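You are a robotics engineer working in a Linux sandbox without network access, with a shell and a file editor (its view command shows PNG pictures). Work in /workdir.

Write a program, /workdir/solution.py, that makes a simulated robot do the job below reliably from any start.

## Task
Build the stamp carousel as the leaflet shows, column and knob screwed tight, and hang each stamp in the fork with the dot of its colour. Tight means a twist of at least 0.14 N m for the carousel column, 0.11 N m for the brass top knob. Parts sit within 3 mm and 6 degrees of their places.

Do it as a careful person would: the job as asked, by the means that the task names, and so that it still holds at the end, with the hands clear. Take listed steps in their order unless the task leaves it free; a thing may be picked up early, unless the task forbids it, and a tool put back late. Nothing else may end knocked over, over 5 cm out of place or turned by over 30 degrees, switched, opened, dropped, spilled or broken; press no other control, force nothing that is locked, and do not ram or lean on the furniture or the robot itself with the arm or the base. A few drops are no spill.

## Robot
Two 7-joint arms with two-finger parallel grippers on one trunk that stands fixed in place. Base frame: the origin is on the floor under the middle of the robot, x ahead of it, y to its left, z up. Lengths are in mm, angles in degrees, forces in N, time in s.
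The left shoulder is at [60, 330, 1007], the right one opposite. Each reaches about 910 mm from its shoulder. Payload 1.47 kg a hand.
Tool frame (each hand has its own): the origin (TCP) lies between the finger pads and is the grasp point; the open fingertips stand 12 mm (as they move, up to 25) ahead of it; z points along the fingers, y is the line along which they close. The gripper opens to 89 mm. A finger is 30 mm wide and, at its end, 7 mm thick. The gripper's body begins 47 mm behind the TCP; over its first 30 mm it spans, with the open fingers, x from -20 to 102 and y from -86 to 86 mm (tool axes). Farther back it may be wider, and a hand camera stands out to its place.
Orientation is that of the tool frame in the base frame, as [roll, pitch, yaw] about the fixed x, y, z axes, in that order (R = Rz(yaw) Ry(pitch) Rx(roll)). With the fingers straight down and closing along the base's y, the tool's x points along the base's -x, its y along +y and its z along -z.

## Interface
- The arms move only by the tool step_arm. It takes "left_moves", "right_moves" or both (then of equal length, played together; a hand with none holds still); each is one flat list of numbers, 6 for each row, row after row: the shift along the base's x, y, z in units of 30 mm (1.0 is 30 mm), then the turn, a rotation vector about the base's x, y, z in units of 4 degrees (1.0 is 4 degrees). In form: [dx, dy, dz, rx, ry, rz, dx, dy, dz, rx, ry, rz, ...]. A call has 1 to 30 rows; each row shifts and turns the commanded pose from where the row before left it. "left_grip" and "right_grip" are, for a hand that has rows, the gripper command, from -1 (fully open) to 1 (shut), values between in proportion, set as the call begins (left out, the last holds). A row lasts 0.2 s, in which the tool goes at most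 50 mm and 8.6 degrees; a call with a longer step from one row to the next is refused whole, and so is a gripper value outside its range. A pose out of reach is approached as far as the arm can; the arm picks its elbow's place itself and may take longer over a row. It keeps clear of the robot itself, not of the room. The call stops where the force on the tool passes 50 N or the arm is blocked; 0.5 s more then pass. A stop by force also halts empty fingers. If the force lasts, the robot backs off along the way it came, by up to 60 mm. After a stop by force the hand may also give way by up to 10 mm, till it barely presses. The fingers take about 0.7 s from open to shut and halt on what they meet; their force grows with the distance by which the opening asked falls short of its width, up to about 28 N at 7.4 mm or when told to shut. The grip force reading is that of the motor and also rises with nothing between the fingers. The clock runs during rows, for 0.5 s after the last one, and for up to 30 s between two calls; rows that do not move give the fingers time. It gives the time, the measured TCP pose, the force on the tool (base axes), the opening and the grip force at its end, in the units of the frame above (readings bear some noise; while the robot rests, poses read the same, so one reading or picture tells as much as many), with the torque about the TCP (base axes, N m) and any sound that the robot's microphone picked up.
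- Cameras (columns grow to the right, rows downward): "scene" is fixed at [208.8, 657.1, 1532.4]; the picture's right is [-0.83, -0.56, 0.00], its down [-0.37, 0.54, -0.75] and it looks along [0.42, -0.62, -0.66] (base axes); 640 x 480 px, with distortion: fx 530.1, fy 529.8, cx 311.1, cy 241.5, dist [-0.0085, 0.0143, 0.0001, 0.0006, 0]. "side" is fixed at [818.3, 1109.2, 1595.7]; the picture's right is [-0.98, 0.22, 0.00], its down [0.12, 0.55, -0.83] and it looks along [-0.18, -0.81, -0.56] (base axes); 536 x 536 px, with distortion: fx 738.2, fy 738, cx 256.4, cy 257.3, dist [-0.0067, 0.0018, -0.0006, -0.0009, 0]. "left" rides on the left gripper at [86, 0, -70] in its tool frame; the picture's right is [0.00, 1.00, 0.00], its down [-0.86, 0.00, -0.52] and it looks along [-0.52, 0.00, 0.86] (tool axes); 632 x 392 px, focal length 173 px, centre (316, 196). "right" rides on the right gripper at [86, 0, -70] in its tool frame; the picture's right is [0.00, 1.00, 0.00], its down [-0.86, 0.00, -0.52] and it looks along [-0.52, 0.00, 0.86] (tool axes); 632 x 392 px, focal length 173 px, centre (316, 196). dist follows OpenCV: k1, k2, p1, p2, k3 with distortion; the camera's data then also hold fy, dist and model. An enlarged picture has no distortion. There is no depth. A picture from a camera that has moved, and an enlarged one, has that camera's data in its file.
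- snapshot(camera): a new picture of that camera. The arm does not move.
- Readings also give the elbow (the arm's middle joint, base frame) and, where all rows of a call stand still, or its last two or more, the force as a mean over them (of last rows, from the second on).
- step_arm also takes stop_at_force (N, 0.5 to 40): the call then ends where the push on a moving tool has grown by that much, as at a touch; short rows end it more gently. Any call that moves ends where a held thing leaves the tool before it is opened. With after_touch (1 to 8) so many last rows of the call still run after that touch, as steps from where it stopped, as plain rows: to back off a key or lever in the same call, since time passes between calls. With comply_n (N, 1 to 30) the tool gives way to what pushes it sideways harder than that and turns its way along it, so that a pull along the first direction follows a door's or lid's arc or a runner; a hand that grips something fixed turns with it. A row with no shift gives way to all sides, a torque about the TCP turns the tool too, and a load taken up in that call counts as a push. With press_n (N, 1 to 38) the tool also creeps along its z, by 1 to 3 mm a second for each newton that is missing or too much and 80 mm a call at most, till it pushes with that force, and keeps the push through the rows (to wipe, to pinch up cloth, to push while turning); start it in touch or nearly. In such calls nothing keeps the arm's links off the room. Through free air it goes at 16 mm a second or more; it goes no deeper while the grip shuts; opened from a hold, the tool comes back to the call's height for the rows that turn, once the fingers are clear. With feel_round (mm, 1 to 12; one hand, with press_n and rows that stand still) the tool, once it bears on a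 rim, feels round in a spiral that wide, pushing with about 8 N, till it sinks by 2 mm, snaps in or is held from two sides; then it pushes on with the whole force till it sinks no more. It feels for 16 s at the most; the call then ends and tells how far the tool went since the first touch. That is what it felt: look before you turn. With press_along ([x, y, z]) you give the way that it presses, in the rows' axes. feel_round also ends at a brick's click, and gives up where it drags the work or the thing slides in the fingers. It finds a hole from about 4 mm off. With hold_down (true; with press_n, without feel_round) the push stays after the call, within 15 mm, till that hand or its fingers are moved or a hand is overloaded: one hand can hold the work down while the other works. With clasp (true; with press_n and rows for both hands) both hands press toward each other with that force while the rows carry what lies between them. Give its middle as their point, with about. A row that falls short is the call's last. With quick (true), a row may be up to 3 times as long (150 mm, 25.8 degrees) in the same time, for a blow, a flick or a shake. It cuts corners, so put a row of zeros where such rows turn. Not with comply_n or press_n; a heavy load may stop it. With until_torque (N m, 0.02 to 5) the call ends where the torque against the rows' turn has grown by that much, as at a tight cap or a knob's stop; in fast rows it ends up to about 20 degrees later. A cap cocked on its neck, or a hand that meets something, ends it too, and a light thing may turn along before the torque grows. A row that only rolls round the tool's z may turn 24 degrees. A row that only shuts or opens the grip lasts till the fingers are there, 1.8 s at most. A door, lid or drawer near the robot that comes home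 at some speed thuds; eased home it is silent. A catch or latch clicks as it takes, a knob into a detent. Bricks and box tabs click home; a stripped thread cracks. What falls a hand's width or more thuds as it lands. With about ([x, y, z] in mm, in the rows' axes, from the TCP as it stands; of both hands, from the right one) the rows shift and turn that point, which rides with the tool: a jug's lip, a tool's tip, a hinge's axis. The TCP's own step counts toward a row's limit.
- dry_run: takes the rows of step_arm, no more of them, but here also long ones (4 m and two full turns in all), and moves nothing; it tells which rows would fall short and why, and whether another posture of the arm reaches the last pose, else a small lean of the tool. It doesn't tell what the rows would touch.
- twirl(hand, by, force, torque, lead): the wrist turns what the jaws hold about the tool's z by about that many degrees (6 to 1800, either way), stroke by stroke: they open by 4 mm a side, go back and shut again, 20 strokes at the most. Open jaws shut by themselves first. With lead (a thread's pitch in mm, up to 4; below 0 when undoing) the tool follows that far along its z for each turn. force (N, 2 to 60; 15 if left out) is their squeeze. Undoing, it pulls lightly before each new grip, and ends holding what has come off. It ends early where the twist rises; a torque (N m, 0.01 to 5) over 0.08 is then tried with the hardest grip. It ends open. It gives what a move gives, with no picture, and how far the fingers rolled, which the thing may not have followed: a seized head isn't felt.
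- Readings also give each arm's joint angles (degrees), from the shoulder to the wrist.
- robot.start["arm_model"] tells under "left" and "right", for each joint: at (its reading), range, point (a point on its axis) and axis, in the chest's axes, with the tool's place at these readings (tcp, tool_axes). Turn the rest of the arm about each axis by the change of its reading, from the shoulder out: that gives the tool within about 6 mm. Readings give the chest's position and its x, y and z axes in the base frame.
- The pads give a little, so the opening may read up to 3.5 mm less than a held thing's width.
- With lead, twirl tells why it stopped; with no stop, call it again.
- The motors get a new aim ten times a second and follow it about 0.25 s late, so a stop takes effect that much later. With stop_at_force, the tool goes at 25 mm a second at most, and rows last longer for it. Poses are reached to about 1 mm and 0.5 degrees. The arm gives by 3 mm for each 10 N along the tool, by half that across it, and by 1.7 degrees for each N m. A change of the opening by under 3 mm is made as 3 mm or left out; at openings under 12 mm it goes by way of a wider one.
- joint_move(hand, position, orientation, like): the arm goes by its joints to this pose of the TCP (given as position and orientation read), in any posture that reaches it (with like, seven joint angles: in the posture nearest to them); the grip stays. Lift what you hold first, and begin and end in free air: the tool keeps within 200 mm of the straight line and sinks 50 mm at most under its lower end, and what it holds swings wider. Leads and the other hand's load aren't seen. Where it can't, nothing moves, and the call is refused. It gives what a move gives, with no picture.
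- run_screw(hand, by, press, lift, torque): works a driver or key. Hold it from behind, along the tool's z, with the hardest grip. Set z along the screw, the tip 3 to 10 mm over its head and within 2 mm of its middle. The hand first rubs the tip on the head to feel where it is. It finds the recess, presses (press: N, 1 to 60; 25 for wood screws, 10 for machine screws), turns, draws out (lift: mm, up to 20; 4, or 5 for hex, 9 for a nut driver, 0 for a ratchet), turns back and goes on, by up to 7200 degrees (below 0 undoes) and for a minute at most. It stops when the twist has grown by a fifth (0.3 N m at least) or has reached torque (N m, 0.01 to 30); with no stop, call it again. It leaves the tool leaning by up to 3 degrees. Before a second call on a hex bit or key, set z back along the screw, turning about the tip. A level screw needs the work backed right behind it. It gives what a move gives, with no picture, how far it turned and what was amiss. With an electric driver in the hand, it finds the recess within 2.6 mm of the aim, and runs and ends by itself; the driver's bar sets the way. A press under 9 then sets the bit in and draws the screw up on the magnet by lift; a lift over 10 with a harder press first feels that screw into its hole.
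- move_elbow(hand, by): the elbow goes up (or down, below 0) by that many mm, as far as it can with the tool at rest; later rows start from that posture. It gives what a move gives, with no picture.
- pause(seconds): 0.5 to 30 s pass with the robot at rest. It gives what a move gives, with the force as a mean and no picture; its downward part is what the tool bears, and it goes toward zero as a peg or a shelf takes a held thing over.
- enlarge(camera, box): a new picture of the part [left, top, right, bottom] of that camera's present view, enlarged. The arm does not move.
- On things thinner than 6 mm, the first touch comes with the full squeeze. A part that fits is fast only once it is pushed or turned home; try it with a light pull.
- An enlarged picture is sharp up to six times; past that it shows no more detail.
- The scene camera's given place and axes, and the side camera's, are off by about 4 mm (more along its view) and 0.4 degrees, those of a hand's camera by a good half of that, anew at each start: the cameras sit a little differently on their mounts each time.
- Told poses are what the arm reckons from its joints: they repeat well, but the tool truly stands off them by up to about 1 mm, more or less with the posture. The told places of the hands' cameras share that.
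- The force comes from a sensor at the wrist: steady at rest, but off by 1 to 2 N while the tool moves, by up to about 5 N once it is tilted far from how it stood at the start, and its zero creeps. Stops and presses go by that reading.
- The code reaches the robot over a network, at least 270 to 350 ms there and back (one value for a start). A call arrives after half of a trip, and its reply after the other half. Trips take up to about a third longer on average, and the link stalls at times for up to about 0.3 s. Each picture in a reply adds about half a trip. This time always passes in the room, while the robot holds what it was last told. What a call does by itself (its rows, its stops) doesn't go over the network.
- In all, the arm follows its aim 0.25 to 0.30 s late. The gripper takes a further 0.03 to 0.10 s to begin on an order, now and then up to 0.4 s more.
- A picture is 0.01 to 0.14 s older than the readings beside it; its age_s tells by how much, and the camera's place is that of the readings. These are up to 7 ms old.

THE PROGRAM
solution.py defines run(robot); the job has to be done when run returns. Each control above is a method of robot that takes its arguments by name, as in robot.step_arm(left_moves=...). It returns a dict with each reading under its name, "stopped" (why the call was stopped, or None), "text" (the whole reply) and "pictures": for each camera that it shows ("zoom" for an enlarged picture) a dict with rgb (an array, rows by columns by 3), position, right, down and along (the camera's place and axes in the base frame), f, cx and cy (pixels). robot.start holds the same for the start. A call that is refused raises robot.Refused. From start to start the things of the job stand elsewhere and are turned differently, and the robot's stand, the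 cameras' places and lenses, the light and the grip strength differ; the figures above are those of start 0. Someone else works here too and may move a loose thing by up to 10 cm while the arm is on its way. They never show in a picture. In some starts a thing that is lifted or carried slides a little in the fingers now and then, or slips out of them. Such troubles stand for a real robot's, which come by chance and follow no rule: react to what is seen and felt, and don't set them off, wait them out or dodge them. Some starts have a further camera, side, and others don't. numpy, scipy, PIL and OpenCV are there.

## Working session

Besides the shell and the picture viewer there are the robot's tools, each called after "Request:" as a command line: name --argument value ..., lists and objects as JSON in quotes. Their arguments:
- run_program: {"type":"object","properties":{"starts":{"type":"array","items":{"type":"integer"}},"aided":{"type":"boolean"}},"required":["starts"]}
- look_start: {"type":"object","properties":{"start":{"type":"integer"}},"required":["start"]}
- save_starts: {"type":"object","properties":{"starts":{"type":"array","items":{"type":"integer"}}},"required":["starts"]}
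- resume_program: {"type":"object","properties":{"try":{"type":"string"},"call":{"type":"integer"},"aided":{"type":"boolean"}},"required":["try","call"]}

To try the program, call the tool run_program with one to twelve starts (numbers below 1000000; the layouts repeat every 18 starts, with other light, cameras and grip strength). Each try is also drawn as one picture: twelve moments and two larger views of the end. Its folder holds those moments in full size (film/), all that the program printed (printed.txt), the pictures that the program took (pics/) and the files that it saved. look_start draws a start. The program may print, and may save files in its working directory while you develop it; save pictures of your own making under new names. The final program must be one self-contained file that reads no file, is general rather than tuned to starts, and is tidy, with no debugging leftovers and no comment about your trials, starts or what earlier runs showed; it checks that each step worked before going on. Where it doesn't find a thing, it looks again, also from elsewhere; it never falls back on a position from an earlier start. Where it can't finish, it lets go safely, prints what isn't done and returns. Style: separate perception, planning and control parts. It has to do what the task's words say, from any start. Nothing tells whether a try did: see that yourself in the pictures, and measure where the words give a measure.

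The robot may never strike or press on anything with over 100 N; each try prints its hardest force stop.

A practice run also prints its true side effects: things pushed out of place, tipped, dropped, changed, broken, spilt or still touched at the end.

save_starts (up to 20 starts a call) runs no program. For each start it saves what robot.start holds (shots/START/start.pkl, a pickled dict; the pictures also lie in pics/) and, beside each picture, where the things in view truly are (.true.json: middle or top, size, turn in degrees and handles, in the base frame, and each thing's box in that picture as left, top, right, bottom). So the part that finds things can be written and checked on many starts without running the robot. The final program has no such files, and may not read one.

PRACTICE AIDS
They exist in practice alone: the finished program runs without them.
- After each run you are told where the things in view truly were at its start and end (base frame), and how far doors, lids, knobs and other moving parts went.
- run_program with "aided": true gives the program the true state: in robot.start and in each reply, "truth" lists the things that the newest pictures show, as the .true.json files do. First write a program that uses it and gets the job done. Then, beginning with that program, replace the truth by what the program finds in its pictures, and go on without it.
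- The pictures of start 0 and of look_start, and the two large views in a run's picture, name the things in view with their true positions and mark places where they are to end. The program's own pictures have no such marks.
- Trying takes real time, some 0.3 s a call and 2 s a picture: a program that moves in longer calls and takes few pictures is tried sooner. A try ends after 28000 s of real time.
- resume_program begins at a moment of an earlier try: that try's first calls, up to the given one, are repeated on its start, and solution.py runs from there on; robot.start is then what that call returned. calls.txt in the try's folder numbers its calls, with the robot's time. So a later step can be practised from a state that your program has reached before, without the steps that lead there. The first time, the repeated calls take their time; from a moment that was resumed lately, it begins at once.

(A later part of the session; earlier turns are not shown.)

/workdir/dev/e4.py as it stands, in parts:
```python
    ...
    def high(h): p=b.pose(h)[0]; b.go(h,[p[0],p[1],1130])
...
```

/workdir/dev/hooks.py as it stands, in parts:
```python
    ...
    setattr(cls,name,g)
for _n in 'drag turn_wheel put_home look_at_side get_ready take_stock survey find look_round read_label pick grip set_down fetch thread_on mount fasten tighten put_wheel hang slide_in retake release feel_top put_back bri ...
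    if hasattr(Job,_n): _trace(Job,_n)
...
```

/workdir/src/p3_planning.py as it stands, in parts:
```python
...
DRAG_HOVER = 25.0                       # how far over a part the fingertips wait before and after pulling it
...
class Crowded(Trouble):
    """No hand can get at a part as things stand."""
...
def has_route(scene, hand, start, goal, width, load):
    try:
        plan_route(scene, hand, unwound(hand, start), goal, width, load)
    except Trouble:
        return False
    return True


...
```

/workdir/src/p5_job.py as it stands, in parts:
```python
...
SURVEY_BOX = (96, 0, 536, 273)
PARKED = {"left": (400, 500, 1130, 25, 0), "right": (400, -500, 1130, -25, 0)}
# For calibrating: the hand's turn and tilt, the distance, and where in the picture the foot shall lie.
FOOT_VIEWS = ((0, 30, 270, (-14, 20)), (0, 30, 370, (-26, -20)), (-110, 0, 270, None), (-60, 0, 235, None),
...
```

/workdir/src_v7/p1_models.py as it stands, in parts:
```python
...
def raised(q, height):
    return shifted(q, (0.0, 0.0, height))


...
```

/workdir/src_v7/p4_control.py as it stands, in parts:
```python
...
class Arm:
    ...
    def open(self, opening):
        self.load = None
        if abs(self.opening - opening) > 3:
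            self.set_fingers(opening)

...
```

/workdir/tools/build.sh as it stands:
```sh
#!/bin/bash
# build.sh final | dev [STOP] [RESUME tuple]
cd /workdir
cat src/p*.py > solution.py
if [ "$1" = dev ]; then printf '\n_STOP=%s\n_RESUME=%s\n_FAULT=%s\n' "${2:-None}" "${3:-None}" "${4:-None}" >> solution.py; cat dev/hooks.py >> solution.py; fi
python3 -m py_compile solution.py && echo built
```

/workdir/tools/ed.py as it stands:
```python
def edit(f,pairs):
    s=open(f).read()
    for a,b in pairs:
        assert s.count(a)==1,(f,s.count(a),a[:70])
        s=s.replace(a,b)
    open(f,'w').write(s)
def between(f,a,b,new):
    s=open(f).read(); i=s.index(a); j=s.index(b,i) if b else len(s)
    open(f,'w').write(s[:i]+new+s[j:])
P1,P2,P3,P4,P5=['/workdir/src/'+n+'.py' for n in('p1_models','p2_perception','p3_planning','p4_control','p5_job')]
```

```bash
cd /workdir && sed -n 1,228p src/p3_planning.py
```

```text
# ======================================================================================
# Planning: reach, clearance, routes, viewpoints, grasps and resting spots
# ======================================================================================

WRIST_BACK, WRIST_ASIDE, UPPER_ARM, FOREARM, REACH = 246.4, 76.0, 297.6, 351.2, 640.0
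AMPLE = 30.0                    # clearances are counted up to this
LEANS = (0, 10, 20, 30, 40, 50)
SPINS = np.arange(0, 360, 15)
ENTRY_RING, ENTRY_LIFT = 100.0, 10.0    # where a stamp begins its way into the fork
FORK_TURN = 60.0                        # the most by which a stamp is turned while it is in its fork
DRAG_HOVER = 25.0                       # how far over a part the fingertips wait before and after pulling it
CARRY_HEIGHTS = (23, 42, 64, 90, 120, 150, 180, 215)    # of a part's underside over the table
# What a part can catch on, from the top down: the height over its seat, and how near it must be to pass.
RIMS = {"column": ((14.0, 0.6),), "wheel": ((33.0, 2.3), (22.0, 0.4)), "knob": ((11.0, 0.6),)}


class Crowded(Trouble):
    """No hand can get at a part as things stand."""


class Posture:
    """The arm's shape at a stack of hand poses, with the elbow up."""

    def __init__(self, hand, poses):
        tool = tool_frame(poses)
        along = tool[:, :3, 2]
        flange = tool[:, :3, 3] - WRIST_BACK * along - SHOULDERS[hand]
        forearm = unit(flange * (1, 1, 0)) - 0.05 * UP
        for _ in range(3):
            outward = unit(forearm - dot(forearm, along) * along)
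            wrist = flange - WRIST_ASIDE * outward
            span = np.linalg.norm(wrist, axis=1, keepdims=True)
            bend = np.arccos(np.clip((FOREARM ** 2 + span ** 2 - UPPER_ARM ** 2) / (2 * FOREARM * span), -1, 1))
            pitch = np.arcsin(wrist[:, 2:] / span) - bend - np.radians(12.75)
            level = unit(wrist * (1, 1, 0))
            forearm = level * np.cos(pitch) + UP * np.sin(pitch)
        self.span, self.level, self.forearm, self.wrist = span[:, 0], level, forearm, wrist + SHOULDERS[hand]
        self.wrist_bend = np.degrees(np.arccos(np.clip(dot(forearm, along)[:, 0], -1, 1)))
        self.wrist_roll = np.degrees(np.arccos(np.clip(dot(outward, tool[:, :3, 0])[:, 0], -1, 1)))
        bent_to = unit(along - dot(along, forearm) * forearm)
        overhand = dot(bent_to, level * np.sin(pitch) - UP * np.cos(pitch))[:, 0] > 0.2
        self.regular = (self.wrist_bend > 14) & overhand & (self.span > 280)
        self.reachable = self.regular & (self.span < REACH) & (self.wrist_roll < 150)

    @property
    def strain(self):
        return (2 * ramp(self.span, REACH - 25, REACH) + 2 * ramp(self.wrist_roll, 100, 150)
                + self.wrist_roll / 180 + 2 * ramp(self.wrist_bend, 30, 14))


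def bearing(hand, place):
    return np.degrees(np.arctan2(place[1] - SHOULDERS[hand][1], place[0] - SHOULDERS[hand][0]))


def unwound(hand, q):
    """The same pose with its azimuth within half a turn of the arm's own direction."""
    toward = bearing(hand, q)
    return np.r_[q[:3], toward + wrap(q[3] - toward), q[4]]


def within_reach(hand, poses):
    """The poses drawn toward the shoulder by as much as they lie out of reach."""
    poses = np.array(poses, float)
    for _ in range(3):
        posture = Posture(hand, poses)
        poses[:, :3] -= posture.level * 1.05 * np.maximum(posture.span - REACH, 0)[:, None]
    return poses


def loaded_skin(opening, load):
    skin = hand_skin(int(round(opening)))
    return np.concatenate([skin, carry(load[1], load[0].skin)]) if load else skin


def clearance(scene, hand, poses, opening, load=None, without=()):
    """For each pose: the least gap between hand, forearm or load and all that stands about."""
    if len(poses) > 100:
        return np.concatenate([clearance(scene, hand, poses[k:k + 100], opening, load, without)
                               for k in range(0, len(poses), 100)])
    skin, posture = loaded_skin(opening, load), Posture(hand, poses)
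    forearm = posture.wrist[:, None] - posture.forearm[:, None] * np.arange(0, 240, 30)[:, None]
    points = np.concatenate([carry(tool_frame(poses), skin), forearm], 1)
    girth = np.tile(np.r_[np.zeros(len(skin)), np.full(forearm.shape[1], 58.0)], len(poses))
    owner = np.repeat(np.arange(len(poses)), points.shape[1])
    points = points.reshape(-1, 3)
    bottom = points[:, 2] - girth
    gaps = np.minimum(bottom.reshape(len(poses), -1).min(1) - scene.floor(), AMPLE)
    for part in scene.placed([*without, load and load[0]]):
        corners = carry(part.pose, np.concatenate([solid.corners for solid in part.bulk]))
        low, high = corners.min(0) - AMPLE, corners.max(0) + AMPLE
        near = np.flatnonzero(bottom < high[2])
        for axis in (1, 0):
            along = points[near, axis]
            near = near[(along + girth[near] > low[axis]) & (along - girth[near] < high[axis])]
        if len(near):
            local = carry(inverse(part.pose), points[near])
            np.minimum.at(gaps, owner[near], np.min([s.distance(local) for s in part.bulk], 0) - girth[near])
    walls = np.minimum(scene.wall() - points[:, 0], SIDE_ROOM - np.abs(points[:, 1])) - girth
    return np.minimum(gaps, walls.reshape(len(poses), -1).min(1))


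def measure(poses, stride, swing):
    """The length walked along these poses, in steps of so many mm or degrees."""
    steps = np.diff(poses, axis=0)
    lengths = np.maximum(np.linalg.norm(steps[:, :3], axis=1) / stride, np.hypot(steps[:, 3], steps[:, 4]) / swing)
    return np.r_[0, np.cumsum(lengths + 1e-9)]


def resample(poses, walked, stops):
    return np.stack([np.interp(stops, walked, column) for column in np.transpose(poses)], -1)


def refine(corners):
    """Poses close enough together for checking the clearance along a route."""
    walked = measure(corners, 9, 4)
    return resample(corners, walked, np.linspace(0, walked[-1], int(walked[-1]) + 3))


def stepped_back(scene, q, distance):
    """The pose moved away from the carousel, if it is so low and near that the wheel may overhang the hand."""
    if not scene.wheel.mounted or q[2] > TABLE + WHEEL_SEAT or detour(q[:3], [scene.foot.place]) > 190:
        return q
    return shifted(q, distance * unit(on_table(q) - scene.foot.spot))


def plan_route(scene, hand, start, goal, opening, load=None):
    """Poses from start to goal: up, across and down, where possible over all the loose things."""
    goal = unwound(hand, goal)
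    hang = start[2] - carry(tool_frame(start), loaded_skin(opening, load))[:, 2].min()
    is_far = np.linalg.norm(goal[:2] - start[:2]) > 40
    wanted = min(20.0, clearance(scene, hand, np.array([start, goal]), opening, load).min() - 1)
    routes = []
    for rise, inward, back in itertools.product((0, 25, 50, 80, 120, 170, 230), (0, 90, 180), (0, 60)):
        height, below = max(start[2], goal[2]) + rise, [stepped_back(scene, q, back) for q in (start, goal)]
        if back and np.allclose(below, [start, goal]):
            continue
        above = [np.r_[q[:2], height, q[3:]] for q in below]
        middle = shifted((above[0] + above[1]) / 2, (-inward, 0, 0))
        corners = np.array([start, below[0], above[0], middle, above[1], below[1], goal])
        too_low = max(0.0, scene.tallest_loose(load) + 15 + hang - height) * is_far
        off_table = max(0.0, -scene.inland(middle)) if load else 0.0
        routes.append((measure(corners, 1, np.inf)[-1] + 4 * (too_low + off_table), corners))
    if not is_far:
        routes.append((0.0, np.array([start, goal])))
    best = (-np.inf, None)
    for _, corners in sorted(routes, key=lambda route: route[0]):
        poses = refine(corners)
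        poses[1:-1] = within_reach(hand, poses[1:-1])
        if Posture(hand, poses[1:-1]).regular.all():
            gap = clearance(scene, hand, poses[1:-1], opening, load).min()
            if gap >= wanted:
                return poses
            best = best_of([best, (gap, poses)])
    if best[0] < min(4.0, wanted):
        raise Trouble("there is no free way for the %s hand" % hand)
    return best[1]


def has_route(scene, hand, start, goal, width, load):
    try:
        plan_route(scene, hand, unwound(hand, start), goal, width, load)
    except Trouble:
        return False
    return True


def drop_risk(scene, part, spots, heights=0.0):
    """How badly the part may end up if it falls at these spots: off the table, or against the leaflet."""
    scatter = 10 + 0.3 * (heights + part.height / 2)
    return (40 * np.exp(-np.maximum(scene.inland(spots) + 25, 0) / scatter)
            + 12 * np.exp(-np.maximum(scene.off_leaflet(spots), 0) / scatter / 1.5))


def cheapest_path(points, costs, first, last):
    """The flat indices along the cheapest path through a lattice with a cost for each mm; or None."""
    index, points, costs = np.arange(costs.size).reshape(costs.shape), points.reshape(-1, 3), costs.ravel()
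    padded = np.pad(index, 1, constant_values=-1)
    steps = itertools.product((-1, 0, 1), repeat=3)
    neighbours = [np.roll(padded, step, (0, 1, 2))[1:-1, 1:-1, 1:-1] for step in steps]
    starts, ends = np.tile(index.ravel(), len(neighbours)), np.ravel(neighbours)
    usable = (ends > starts) & np.isfinite(costs[starts] + costs[ends])
    starts, ends = starts[usable], ends[usable]
    weights = (np.linalg.norm(points[starts] - points[ends], axis=1) + 0.1) * (costs[starts] + costs[ends])
    graph = coo_matrix((weights, (starts, ends)), shape=(costs.size, costs.size))
    onward, path = dijkstra(graph, directed=False, indices=last, return_predecessors=True)[1], [first]
    while path[-1] >= 0 and path[-1] != last:
        path.append(onward[path[-1]])
    return path if path[-1] == last else None


def plan_low_route(scene, hand, start, goal, opening, load):
    """Poses from start to goal that keep the load low, round the other things and off the table's edges."""
    goal = unwound(hand, goal)
    way = (goal - start)[:3] * (1, 1, 0)
    count = int(round(np.linalg.norm(way) / 22))
    if count == 0:
        return plan_route(scene, hand, start, goal, opening, load)
    ground = TABLE + start[2] - carry(tool_frame(start) @ load[1], load[0].corners)[:, 2].min()
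    levels = [z for z in ground + np.array(CARRY_HEIGHTS) if min(abs(z - start[2]), abs(z - goal[2])) > 8]
    levels = np.unique([start[2], goal[2], *levels])
    ahead, aside, up = np.meshgrid(np.arange(-3, count + 4) / count, np.arange(-8, 9) * 22, levels, indexing="ij")
    points = start[:3] + np.stack([ahead, aside, up - start[2]], -1) @ [way, unit(np.cross(UP, way)), UP]
    gone, left = (np.linalg.norm(points - q[:3], axis=-1).ravel() for q in (start, goal))
    poses = np.c_[points.reshape(-1, 3), start[3:] + np.outer(gone / (gone + left), goal[3:] - start[3:])]
    ends, posture = [gone.argmin(), left.argmin()], Posture(hand, poses)
    usable = posture.regular & (posture.span < REACH + 3) & (gone + left < 22 * count + 420)
    usable[ends], gaps = True, np.full(len(poses), -np.inf)
    gaps[usable] = clearance(scene, hand, poses[usable], opening, load)
    least = min(6.0, gaps[ends].min() - 1)
    heights = np.maximum(poses[:, 2] - ground, 0)
    beside = np.min([detour(poses[:, :3], [part.spot]) - part.radius for part in scene.placed([scene.leaflet])], 0)
    overhang = ramp(beside - load[0].radius, 25, 0) * ramp(heights, CARRY_HEIGHTS[0], 64)
    costs = 1 + heights / 15 + drop_risk(scene, load[0], poses[:, :3], heights) + 12 * overhang + 25 * ramp(gaps, 17, 5)
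    costs[gaps < least] = np.inf
    for _ in range(12):
        path = cheapest_path(points, costs.reshape(ahead.shape), *ends)
        if path is None:
            break
        route = refine(poses[path])
        gaps = clearance(scene, hand, route, opening, load)
        if gaps.min() >= least:
            return route
        nearest = np.argsort(np.linalg.norm(poses[path, :3] - route[gaps.argmin(), :3], axis=1))[:2]
        costs[np.take(path, nearest)] *= 3
    return plan_route(scene, hand, start, goal, opening, load)
```

```bash
cd /workdir && sed -n 275,366p src/p3_planning.py && sed -n 428,563p src/p3_planning.py
```

```text
def opening_for(part, width=None):
    """How far the fingers open for a part that stands, or for one that lies and is this wide."""
    return part.width + 22.0 if width is None else min(width + 16.0, 89.0)


def hover_for(part):
    """How far over its grasp the hand waits and looks."""
    return 55.0 if part.pose is not None and part.is_fallen else part.height - part.lowest_tip + 28.0


def grasp_frame(part, lean, spin):
    """The part's frame in the tool's, held as deep as the fingertips' lower corner allows."""
    sine, cosine = np.sin(np.radians(lean)), np.cos(np.radians(lean))
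    aside = -10 * sine
    depth = FINGERTIP - (part.grip_height - part.lowest_tip - (12 + aside) * sine) / cosine
    tool = tool_frame((0, 0, part.grip_height, spin, lean)) @ frame((-aside, 0, -min(depth, FINGERTIP - 3)))
    return inverse(tool)


def holding_pose(part, pose, grasp):
    """The hand pose that brings the held part to this pose; exact at the point where it joins."""
    joint = np.array([0, 0, STAMP_HANG - 10 if part.name.endswith("stamp") else 0.0])
    q = tool_pose(pose @ inverse(grasp))
    return shifted(q, carry(pose, joint) - carry(tool_frame(q) @ grasp, joint))


def stage_costs(scene, hand, part, poses, stages, spare=0.0, caution=0.0, opening=None):
    """The cost of working at each pose, infinite where it can't be done.

    The stages are the shifts from the pose that the hand must reach too. Spare is reach kept in
    reserve, caution the cost of a close shave."""
    cost, opening = (poses[:, 4] / 10) ** 2, opening_for(part) if opening is None else opening
    for shift in stages:
        posture = Posture(hand, poses + np.r_[shift, 0, 0])
        cost = cost + np.where(posture.reachable & (posture.span < REACH - spare), posture.strain / len(stages), np.inf)
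    for shift in stages:
        alive = np.flatnonzero(np.isfinite(cost))
        if len(alive):
            gaps = clearance(scene, hand, poses[alive] + np.r_[shift, 0, 0], opening, without=[part])
            tightness = 4 * ramp(gaps, 20, 0) / len(stages) + caution * ramp(gaps, 7, 1)
            cost[alive] += np.where(gaps > 1.0 + spare / 8, tightness, np.inf)
    return cost


def grasp_costs(scene, hand, part, pose, stages, leans, **options):
    """stage_costs for each lean (rows) and spin (columns) of the hand on the part at this pose."""
    cost = np.full((len(LEANS), len(SPINS)), np.inf)
    for row, lean in enumerate(LEANS):
        if lean in leans:
            poses = np.array([tool_pose(pose @ inverse(grasp_frame(part, lean, spin))) for spin in SPINS])
            cost[row] = stage_costs(scene, hand, part, poses, stages, **options)
    return cost


def table_costs(scene, hand, part, pose, spare=0.0):
    return grasp_costs(scene, hand, part, pose, [0 * UP, hover_for(part) * UP], LEANS, spare=spare, caution=25)


def entry_shift(scene, seat):
    """From a stamp's seat to where it begins its way in."""
    return unit((seat[:3, 3] - scene.wheel.place) * (1, 1, 0)) * (ENTRY_RING - FORK_RING) + ENTRY_LIFT * UP


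def seat_costs(scene, hand, part):
    seat = scene.seat(part)
    if part in scene.stamps:
        stages = [0 * UP, entry_shift(scene, seat), entry_shift(scene, seat) + 55 * UP, 35 * UP]
        return grasp_costs(scene, hand, part, seat, stages, LEANS[:4])
    stages = [0 * UP, (RIMS[part.name][0][0] + 12) * UP]
    return grasp_costs(scene, hand, part, seat, stages, LEANS[:3] if part is scene.wheel else (0,))


def is_fork_in_reach(scene, stamp):
    return any(np.isfinite(seat_costs(scene, hand, stamp)).any() for hand in SHOULDERS)


def room(scene, part, spots):
    """For each spot on the table: how far it is from the other things, and from where stamps will hang."""
    gaps = [np.linalg.norm((spots - scene.foot.place)[..., :2], axis=-1) - 105,
            np.linalg.norm((spots - scene.loading_spot())[..., :2], axis=-1) - 10,
            scene.off_leaflet(spots)]
    for other in scene.placed(without=[part, scene.leaflet]):
        gaps += [np.linalg.norm((spots - point)[..., :2], axis=-1) - other.radius
                 for point in carry(other.pose, other.spine)]
    return np.min(gaps, 0)


def detour(spots, places):
    return sum(np.linalg.norm((spots - place)[..., :2], axis=-1) for place in places)


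def free_spots(scene, part, *near):


def lowest_stance(load, width, tilt):
    """The load's pose over the level z = 0 with the hand at this tilt as low as it can go; None if that is too high."""
    part, grasp = load
    tool = tool_frame((0, 0, 0, 0, tilt))
    bottom = carry(tool @ grasp, part.corners)[:, 2].min()
    drop = max(0.0, bottom + 1 - carry(tool, hand_skin(int(width)))[:, 2].min())
    shift = (drop - bottom) * UP - carry(tool @ grasp, part.balance * UP) * (1, 1, 0)
    return frame(shift) @ tool @ grasp if drop < 6 else None


def rests(scene, hand, load, width, tilt, spots):
    """Poses, the best first, at which the hand at this tilt can put down its load on one of the first spots."""
    (part, grasp), stance = load, lowest_stance(load, width, tilt)
    if stance is None:
        return []
    turns, found = np.array([frame(yaw=azimuth) @ stance for azimuth in SPINS]), []
    for drawback, spot in spots:
        targets = frame(spot) @ turns
        poses, spines = np.array([tool_pose(target @ inverse(grasp)) for target in targets]), carry(targets, part.spine)
        costs = stage_costs(scene, hand, part, poses, [0 * UP, 60 * UP], 8.0, 10, min(width + 22, 89))
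        costs += drawback + 0.5 * drop_risk(scene, part, spines).max(1)
        costs[(room(scene, part, spines).min(1) < part.radius + 15) | (scene.inland(spines).min(1) < 10)] = np.inf
        found += [(costs[k], targets[k]) for k in np.argsort(costs)[::3] if np.isfinite(costs[k])]
        if len(found) > 40:
            break
    return [target for _, target in sorted(found, key=lambda option: option[0])]


def plan_rest(scene, hand, q, width, load):
    """A pose on the table near the hand at which it can put down its load, upright if possible."""
    can_stand = abs(load[1][1, 2]) < 0.2
    for tilt in [tool_pose(inverse(load[1]))[4]] * int(can_stand) + [q[4]]:
        for target in rests(scene, hand, load, width, tilt, free_spots(scene, load[0], q[:3], q[:3])):
            return target
    raise Trouble("there is no room to put down the " + load[0].name)


def lying_grasps(scene, part, height, turn):
    """(cost, hand, hand pose, width) for each way to take a fallen part at this place on its axis."""
    along = np.degrees(np.arctan2(part.pose[1, 2], part.pose[0, 2])) + turn
    width = part.width if part.is_upside_down else part.breadth(height, heading(along + 90))
    azimuths = SPINS[::2] if part.is_upside_down else (along, along + 180)
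    options = np.array(list(itertools.product(azimuths, range(-45, 71, 5), (0, 4, 8), (4, 6, 9))), float)
    azimuth, tilt, aside, depth = options.T
    poses = np.c_[np.zeros((len(options), 3)), azimuth, tilt]
    held = np.c_[-np.sign(tilt) * aside, 0 * aside, fingertip(width) - depth]
    poses[:, :3] = carry(part.pose, height * UP) - np.einsum("nij,nj->ni", tool_frame(poses)[:, :3, :3], held)
    skin, found = carry(tool_frame(poses), hand_skin(int(width))), []
    for hand in SHOULDERS:
        costs = stage_costs(scene, hand, part, poses, [0 * UP, hover_for(part) * UP], 0, 10, opening_for(part, width))
        costs += aside / 4 + 24 / depth
        costs[skin[..., 2].min(1) < TABLE + part.heights[0] + 1.5] = np.inf
        best = costs.reshape(-1, 9).argmin(1) + np.arange(0, len(costs), 9)
        found += [(costs[k], hand, poses[k], width) for k in best if np.isfinite(costs[k])]
    return found


def lying_transfers(scene, part, hand, q, width, tilt, spots):
    """The carries in which the hand takes a fallen part at this pose and puts it down at this tilt."""
    load = part, inverse(tool_frame(q)) @ part.pose
    for target in rests(scene, hand, load, width, tilt, spots):
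        if has_route(scene, hand, raised(q, 40), raised(holding_pose(part, target, load[1]), 30), width, load):
            yield Transfer(hand, load[1], target, width=width)


def plan_tipping(scene, part, doubt):
    """A carry in which the hand tips a fallen part upright, or onto its side if it is upside down; or None."""
    options, spots = [], free_spots(scene, part, part.place, part.place)
    for cost, hand, q, width in lying_grasps(scene, part, part.balance, 0):
        way = np.sign(heading(q[3]) @ part.pose[:3, 2])
        tilts = q[4] + np.array((-70, 70) if part.is_upside_down else [way * lean_of(part.pose)])
        load = part, inverse(tool_frame(q)) @ part.pose
        options += [(cost + (tilt / 10) ** 2 + doubt(), hand, q, width, tilt) for tilt in tilts
                    if -50 < tilt < 76 and lowest_stance(load, width, tilt) is not None]
    for _, *option in sorted(options, key=lambda option: option[0])[:8]:
        for plan in lying_transfers(scene, part, *option, spots):
            return plan
    return None


def plan_righting(scene, part, doubt):
    """The next carry of a fallen part: tipping it up, or else laying it where that can be done."""
    plan = plan_tipping(scene, part, doubt)
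    if plan:
        return plan
    spots = [(drawback + 8 * ramp(room(scene, part, spot), 130, 50), spot)
             for drawback, spot in free_spots(scene, part, part.place)[::2]]
    spots.sort(key=lambda option: option[0])
    holds = [(part.balance, 0)] + ([] if part.is_upside_down else part.other_holds)
    options = [(cost + 6 * rank + doubt(), *option) for rank, hold in enumerate(holds)
               for cost, *option in lying_grasps(scene, part, *hold)]
    for _, hand, q, width in sorted(options, key=lambda option: option[0])[:5]:
        for plan in itertools.islice(lying_transfers(scene, part, hand, q, width, q[4], spots), 16):
            fallen, part.pose = part.pose, plan.target
            onward, part.pose = plan_tipping(scene, part, doubt), fallen
            if onward:
                return plan
    raise Crowded("the fallen %s can't be stood up" % part.name)


def free_pulls(scene, part):
    """(cost, shift) for the ways along the table on which a part meets nothing, the best first."""
    skin, spine, found = carry(part.pose, part.skin), carry(part.pose, part.spine), []
    for direction, length in itertools.product(SPINS, (45, 90)):
        shift = length * heading(direction)
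        swept = skin + np.linspace(0, 1, 10)[:, None, None] * shift
        gaps = np.min([solid.distance(carry(inverse(other.pose), swept)).min(1)
                       for other in scene.placed([part]) for solid in other.bulk], 0)
        if gaps.min() > min(gaps[0] - 1, 4):
            rolling = np.linalg.norm(np.cross(heading(direction), part.pose[:3, 2])) * (len(part.yaws) == 1)
            crowding = ramp(room(scene, part, spine + shift).mean(), 90, -30)
            found.append((15 * crowding + drop_risk(scene, part, spine + shift).max() + 8 * rolling, shift))
    return sorted(found, key=lambda option: option[0])


def plan_drag(scene, part, doubt):
    """The hand, its pose and a shift, for pulling a part into the open with the shut fingertips pressed on it."""
    skin, pulls, options = carry(part.pose, part.skin), free_pulls(scene, part)[:12], []
    turns = np.array(list(itertools.product(SPINS, (-25, -12, 0, 15, 30, 45))), float)
    tips = np.c_[-12 * np.sign(turns[:, 1]), 0 * turns[:, 1], np.full(len(turns), FINGERTIP)]
    poses = np.c_[np.zeros((len(turns), 3)), turns]
    poses[:, :3] = -np.einsum("nij,nj->ni", tool_frame(poses)[:, :3, :3], tips)
    for height in [part.balance] + [height for height, turn in part.other_holds if turn == 0]:
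        spot = on_table(carry(part.pose, height * UP))
        pressing = shifted(poses, (*spot[:2], skin[detour(skin, [spot]) < 10, 2].max()))
        for hand, (drawback, shift) in itertools.product(SHOULDERS, pulls):
            stages = [0 * UP, DRAG_HOVER * UP, shift / 2, shift, shift + DRAG_HOVER * UP]
            costs = stage_costs(scene, hand, part, pressing, stages, 0, 10, 0)
            options.append((costs.min() + drawback + doubt(), hand, pressing[costs.argmin()], shift))
    cost, *plan = min(options, key=lambda option: option[0], default=[np.inf])
    if not np.isfinite(cost):
        raise Crowded("no hand can get at the " + part.name)
    return plan
```

```bash
cd /workdir && cat src/p4_control.py; cat dev/t44.py
```

```text
# ======================================================================================
# Control: one arm's moves, grips and pictures
# ======================================================================================

STILL = [0.0] * 6
SIDE_STIFFNESS = 6.7            # N for each mm that the arm gives across the tool


class Arm:
    def __init__(self, robot, hand, readings):
        self.robot, self.hand, self.readings = robot, hand, readings
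        self.camera = Camera()
        self.load = None        # (part, its frame in the tool's) while something is held
        self.grip_width = 0.0   # the opening with which it is held
        self.aim = self.tool    # the commanded pose, from which the rows count
        model = robot.start["arm_model"][hand]
        self.roll_sense = np.sign(np.dot(model["axis"][6], model["tool_axes"][2]))

    def call(self, control, **arguments):
        try:
            reply = getattr(self.robot, control)(**arguments)
        except self.robot.Refused as refusal:
            raise Trouble("%s was refused: %s" % (control, refusal))
        self.readings.update(reply)
        return reply

    def reading(self, name):
        return np.array(self.readings[self.hand + "_" + name], float)

    @property
    def opening(self):
        return float(self.reading("width"))

    @property
    def tool(self):
        roll, pitch, yaw = self.reading("orientation")
        return frame(self.reading("position"), yaw, pitch, roll)

    @property
    def q(self):
        """The hand's commanded pose, with the azimuth on the turn that the wrist's last joint is on."""
        q = tool_pose(self.aim)
        guess = bearing(self.hand, q) - self.roll_sense * self.reading("joint angles")[6]
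        q[3] = guess + wrap(q[3] - guess)
        return q

    @property
    def view(self):
        return View(self.camera, self.tool, self.opening, self.load)

    def twist(self):
        """The torque on the tool about its own z."""
        return float(self.reading("wrist_torque") @ self.tool[:3, 2])

    def play(self, poses, rests=2, **options):
        """Go through the poses, one a row. Returns why the move was stopped, or None."""
        tools = np.concatenate([self.aim[None], tool_frame(poses)])
        turns = Rotation.from_matrix(tools[1:, :3, :3] @ tools[:-1, :3, :3].transpose(0, 2, 1))
        rows = np.c_[np.diff(tools[:, :3, 3], axis=0) / 30, turns.as_rotvec(degrees=True) / 4].tolist()
        rows += [STILL] * rests
        for first in range(0, len(rows), 30):
            moves = {self.hand + "_moves": [value for row in rows[first:first + 30] for value in row]}
            stopped = self.call("step_arm", **moves, **options)["stopped"]
            if stopped:
                break
        # Single readings scatter more than the arm strays, so they correct the aim only in part.
        error = inverse(tools[-1]) @ self.tool
        error = np.r_[error[:3, 3], Rotation.from_matrix(error[:3, :3]).as_rotvec(degrees=True)]
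        is_astray = stopped or np.linalg.norm(error[:3]) > 3 or np.linalg.norm(error[3:]) > 2
        share = 0.3 + 0.7 * ramp(np.linalg.norm(error[:3]), 0.6, 1.2) if rests == 2 else 0.0
        self.aim = self.tool if is_astray else tools[-1] @ nudge(error * share)
        self.check_load()
        return stopped

    def check_load(self):
        """Fingers that have closed further have lost the part, or hold a thinner piece of it higher up."""
        if not self.load or self.opening > self.grip_width - 5:
            return
        (part, grasp), self.grip_width = self.load, self.opening
        if self.opening > 3 and lean_of(self.tool @ grasp) < 30:
            self.load = part, grasp @ frame(-part.sinkage(self.opening) * UP)
            raise Trouble("the %s slid far in the fingers" % part.name)
        below = on_table(carry(self.tool @ grasp, part.balance * UP))
        self.load, part.pose, part.is_lost = None, frame(below, yaw_of(self.tool @ grasp)), True
        raise Trouble("the %s slipped out of the fingers" % part.name)

    def follow(self, route, stride=36.0):
        """Go along a route in free air, starting and ending softly."""
        walked = measure(route, stride, 7.0)
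        count = int(np.ceil(walked[-1] + 1.5))
        pace = np.minimum(np.minimum(np.arange(1, count + 1), np.arange(count, 0, -1)) / 2.3, 1)
        stopped = self.play(resample(route, walked, walked[-1] * np.cumsum(pace) / pace.sum()))
        if stopped or np.linalg.norm(self.q[:3] - route[-1][:3]) > 6 or abs(wrap(self.q[3] - route[-1][3])) > 4:
            raise Trouble("the %s hand did not get there (%s)" % (self.hand, stopped))

    def line(self, goal, stride):
        start = self.q
        goal = np.r_[goal[:3], start[3] + wrap(goal[3] - start[3]), goal[4]]
        return np.linspace(start, goal, int(measure(np.array([start, goal]), stride, 5.0)[-1]) + 2)

    def move(self, goal, stride=20.0):
        self.follow(self.line(goal, stride), stride)

    def rise(self, height, stride=20.0):
        self.move(within_reach(self.hand, [raised(self.q, height)])[0], stride)

    def feel(self, goal, force=3.0, stride=1.0):
        """Move in a straight line until something is touched. Returns whether it was."""
        line = self.line(goal, stride)
        if not self.play(line[1:], rests=1, stop_at_force=force):
            return False
        way = unit(line[-1, :3] - line[0, :3])
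        self.aim = tool_frame(shifted(np.r_[line[0, :3], line[-1, 3:]], way * (way @ (self.q[:3] - line[0, :3]))))
        return True

    def sink(self, height, free_force):
        """Lower the hand to this height, or as far as it goes, giving way to what pushes it sideways."""
        for _ in range(5):
            if not self.feel(np.r_[self.q[:2], height - 2.5, self.q[3:]], 3.0, 1.2) or self.q[2] < height + 1.5:
                return
            push = (self.reading("force") - free_force) * (1, 1, 0)
            self.play([shifted(self.q, push / SIDE_STIFFNESS)])

    def set_fingers(self, opening):
        command = float(np.clip(1 - 2 * opening / 89, -1, 1))
        self.call("step_arm", **{self.hand + "_moves": STILL, self.hand + "_grip": command})

    def open(self, opening):
        self.load = None
        if abs(self.opening - opening) > 3:
            self.set_fingers(opening)

    def twirl(self, **arguments):
        reply = self.call("twirl", hand=self.hand, **arguments)
        self.aim = self.tool
        return reply

    def lift_elbow(self):
        """Bring the elbow back up if it has drifted aside, where it could meet the furniture."""
        level = Posture(self.hand, self.q[None]).level[0]
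        if abs(np.cross(level, self.reading("elbow") - SHOULDERS[self.hand])[2]) > 45:
            self.call("move_elbow", hand=self.hand, by=150)
            self.aim = self.tool

    @property
    def is_tangled(self):
        return np.abs(self.reading("joint angles")[[0, 2, 4]]).max() > 85

    def untangle(self, q):
        """Go to this pose with the arm's joints near the middle of their ranges; the way must be free air."""
        joints = self.reading("joint angles")
        easy = joints * (0, 0, 0, 1, 0, 1, 0)
        easy[0] = bearing(self.hand, q)
        if np.abs(joints - easy)[[0, 2, 4]].max() > 40:
            angles = Rotation.from_matrix(tool_frame(q)[:3, :3]).as_euler("xyz", degrees=True)
            self.call("joint_move", hand=self.hand, position=[float(x) for x in q[:3]],
                      orientation=angles.tolist(), like=easy.tolist())
            self.aim = self.tool

    def picture(self, points=None, box=None):
        """A picture enlarged on these points or on a box of the camera's view, else the whole view."""
        if points is not None:
            pixels = self.view.project(points)
            low, high = np.clip(pixels.min(0) - 6, 0, PICTURE), np.clip(pixels.max(0) + 6, 0, PICTURE)
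            half = np.array(PICTURE) / 2 * max(((high - low) / PICTURE).max(), 1 / 6)
            middle = np.clip((low + high) / 2, half, PICTURE - half)
            box = np.r_[middle - half, middle + half].round()
        if box is None:
            data = self.call("snapshot", camera=self.hand)["pictures"][self.hand]
        else:
            data = self.call("enlarge", camera=self.hand, box=[int(edge) for edge in box])["pictures"]["zoom"]
        self.check_load()
        return Picture(self.camera, data, self.opening, self.load)
# Monte Carlo: parts dropped near the carousel; which get stuck?   t44.py kind seeds-from seeds-to
__name__='x'; exec(open('dev/t4.py').read())
doubt=lambda shape=None: np.zeros(shape) if shape else 0.0
SIDE={}
def setup(kind,seed):
    i=seed%18; rng=np.random.default_rng(seed); S=scene_for(i,np.random.default_rng(i))
    if i not in SIDE: SIDE[i]=plan_loading_side(S)
    S.loading_side=SIDE[i]; kb=S.knob.spot-S.foot.spot; cb=S.column.spot
    for p in {'stamp':(S.column,S.wheel,S.knob),'knob':(S.column,S.wheel),'column':()}[kind]: p.pose=S.seat(p); p.mounted=True
    S.forks={c:60.0*k for k,c in enumerate(COLOURS)}
    if kind!='column': S.wheel.pose=S.wheel.pose@frame(yaw=S.loading_side)
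    for p in S.stamps:
        if kind=='stamp' and p is not S.stamps[0]: p.pose=S.seat(p); p.mounted=True
        elif kind=='knob' and np.linalg.norm(p.spot-S.foot.spot)<132: p.pose=None
    p={'stamp':S.stamps[0],'knob':S.knob,'column':S.column}[kind]
    side=S.loading_side if kind=='stamp' else np.degrees(np.arctan2(kb[1],kb[0]))
    while 1:
        st=UPRIGHT if rng.random()<0.4 and kind!='column' else p.falls[rng.integers(len(p.falls))]
        pl=S.foot.spot+rng.uniform(72,200)*heading(side+rng.uniform(-90,90))
        if kind=='column': pl=cb+(S.foot.spot-cb)*rng.random()+rng.uniform(0,100)*heading(rng.uniform(0,360))
        p.pose=frame(pl,rng.uniform(-180,180))@st; pts=carry(p.pose,p.skin)
        if S.inland(pl)>-10 and min(s.distance(carry(inverse(o.pose),pts)).min() for o in S.placed([p]) for s in o.bulk)>1: return S,p
def play(S,p):
    seq=''
    for k in range(7):
        seq+=' [r%d l%d lean%d]'%(np.linalg.norm(p.spot-S.foot.spot),S.off_leaflet(p.spot),round(lean_of(p.pose)))
        try:
            if p.is_fallen: T=plan_righting(S,p,doubt)
            else: T=plan_transfer(S,p,np.where(SPINS==0,0,np.inf) if p in S.stamps else 0*SPINS,np.zeros((2,len(LEANS),24)))
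        except Crowded:
            if 'plan_drag' in globals():
                try: h,q,shift=plan_drag(S,p,doubt)[:3]
                except Trouble: return seq+' STUCK'
                seq+=' drag%s t%d %d'%(h[0],q[4],np.linalg.norm(shift)); p.pose=frame(shift)@p.pose; continue
            return seq+' STUCK'
        if T.is_final: return seq+' final'
        p.pose=T.target
        if lean_of(p.pose)<5: p.pose=frame(p.spot,yaw_of(p.pose)); continue
        p.pose=frame(p.spot,np.degrees(np.arctan2(p.pose[1,2],p.pose[0,2])))@p.stance()
    return seq+' LOOP'
if sys.argv[0].endswith('t44.py'):
    kind=sys.argv[1]; seeds=range(int(sys.argv[2]),int(sys.argv[3])) if sys.argv[2].isdigit() else eval(sys.argv[2]); bad=[]
    for seed in seeds:
        S,p=setup(kind,seed); t0=time.time(); s=play(S,p)
        if 'final' not in s or 'drag' in s: bad.append(seed); print(kind,seed,s,'%.0fs'%(time.time()-t0),flush=True)
    print(kind,len(bad),'of',len(seeds),bad)
```

```bash
cd /workdir && cat > /tmp/e.py <<'EOF'
exec(open('/workdir/tools/ed.py').read())
edit(P3,[("""    cost, *plan = min(options, key=lambda option: option[0], default=[np.inf])
    if not np.isfinite(cost):
        raise Crowded("no hand can get at the " + part.name)
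    return plan
""","""    for cost, hand, q, shift in sorted(options, key=lambda option: option[0])[:24]:
        if np.isfinite(cost) and has_route(scene, hand, np.array(PARKED[hand], float), raised(q, DRAG_HOVER), 0, None):
            return hand, q, shift
    raise Crowded("no hand can get at the " + part.name)
"""),
('''    """The load's pose over the level z = 0 with the hand at this tilt as low as it can go; None if that is too high."""''',
 '''    """The load's pose over the level z = 0, with the hand as low as it goes at this tilt; None if too high."""'''),
("""AMPLE = 30.0 ""","""PARKED = {"left": (400, 500, 1130, 25, 0), "right": (400, -500, 1130, -25, 0)}
AMPLE = 30.0 """)])
edit(P5,[("""PARKED = {"left": (400, 500, 1130, 25, 0), "right": (400, -500, 1130, -25, 0)}
""","")])
EOF
python3 /tmp/e.py; sed -i "s/for _n in 'drag turn_wheel/for _n in 'drag_out turn_wheel/" dev/hooks.py; awk 'length>120' src/*.py; tools/build.sh dev None '("023_start112",5,584)'; (timeout 500 python3 dev/t44.py knob 0 40 > /tmp/a0.txt 2>&1 & timeout 500 python3 dev/t44.py stamp 0 70 > /tmp/a1.txt 2>&1; wait); cat /tmp/a0.txt /tmp/a1.txt
```

```text
built
knob 1  [r90 l189 lean180] [r248 l158 lean180] [r226 l158 lean110] dragl t0 45 [r188 l135 lean110] [r183 l136 lean0] final 10s
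knob 5  [r79 l71 lean180] dragl t-25 90 [r166 l68 lean180] [r160 l84 lean110] [r232 l148 lean110] [r210 l149 lean0] final 5s
knob 13  [r150 l20 lean180] dragr t30 45 [r153 l42 lean180] dragr t15 90 [r224 l42 lean180] dragr t15 45 [r249 l65 lean180] [r286 l56 lean110] [r376 l103 lean110] [r355 l81 lean0] LOOP 6s
knob 15  [r116 l37 lean180] dragr t30 45 [r142 l37 lean180] dragr t15 45 [r175 l37 lean180] dragr t15 90 [r242 l61 lean180] [r233 l231 lean110] [r193 l231 lean110] [r163 l209 lean0] final 10s
knob 16  [r84 l156 lean180] dragr t-25 89 [r171 l205 lean180] [r173 l204 lean110] [r248 l208 lean110] [r260 l188 lean0] final 6s
knob 20  [r131 l13 lean0] dragl t45 89 [r142 l57 lean0] [r153 l155 lean0] final 7s
knob 23  [r88 l17 lean68] STUCK 1s
knob 39  [r89 l61 lean90] dragl t-25 90 [r168 l83 lean90] [r238 l162 lean90] [r245 l184 lean0] final 1s
knob 8 of 40 [1, 5, 13, 15, 16, 20, 23, 39]
stamp 1  [r90 l72 lean99] STUCK 4s
stamp 45  [r169 l20 lean99] dragr t0 90 [r153 l65 lean99] [r225 l166 lean99] [r159 l166 lean0] final 3s
stamp 2 of 70 [1, 45]
```

Request:
resume_program --try "023_start112" --call 584 --aided true

```text
start 112: the program ran to its end; ended at 2045 s after 127 calls; force stops 0; side effects: none; picture: runs/025_start112/film.png
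truly, at the start (base frame, mm): iron carousel foot middle [518.0, 159.0, 819.0], turned 121.0 degrees; carousel wheel middle [470.0, 353.0, 811.0], turned -1.0 degrees; red office stamp middle [568.0, -129.0, 837.0], turned 140.0 degrees; yellow office stamp middle [626.0, -33.0, 837.0], turned -90.0 degrees; green office stamp middle [436.0, -83.0, 837.0], turned -120.0 degrees; blue office stamp middle [725.0, -192.0, 837.0], turned -54.0 degrees; purple office stamp middle [421.0, -213.0, 837.0], turned 175.0 degrees; black office stamp middle [393.0, 113.0, 837.0], turned 106.0 degrees; carousel column middle [729.0, 373.0, 869.0], turned -27.0 degrees; brass top knob middle [624.0, 286.0, 813.0], turned -22.0 degrees
truly, at the end (base frame, mm): iron carousel foot middle [518.0, 159.0, 819.0], turned 121.0 degrees; carousel wheel middle [518.0, 160.0, 940.0], turned 61.0 degrees; red office stamp middle [568.0, 133.0, 916.0], turned 44.0 degrees; yellow office stamp middle [565.0, 188.0, 916.0], turned 120.0 degrees; green office stamp middle [517.0, 215.0, 916.0], turned -178.0 degrees; blue office stamp middle [469.0, 186.0, 916.0], turned -119.0 degrees; purple office stamp middle [471.0, 131.0, 916.0], turned -59.0 degrees; black office stamp middle [518.0, 105.0, 916.0], turned 3.0 degrees; carousel column middle [518.0, 159.0, 894.0], turned -147.0 degrees; brass top knob middle [518.0, 159.0, 965.0], turned 21.0 degrees
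truly, parts that move: top tissue drawer slides from 0 (shut) to 336 (open) mm: 0 at the start, 0 to 0 on the way, 0 at the end; third tissue drawer slides from 0 (shut) to 336 (open) mm: 0 at the start, 0 to 0 on the way, 0 at the end
Trouble: there is no free way for the right hand
Trouble: there is no free way for the right hand
Trouble: the black stamp slipped out of the fingers
The carousel is built.
CHECK red [ -0.2   0.  -18.5   0. ] black [-2.6  0.   3.   0. ]
end t=2043 calls=708 cpu=29
```

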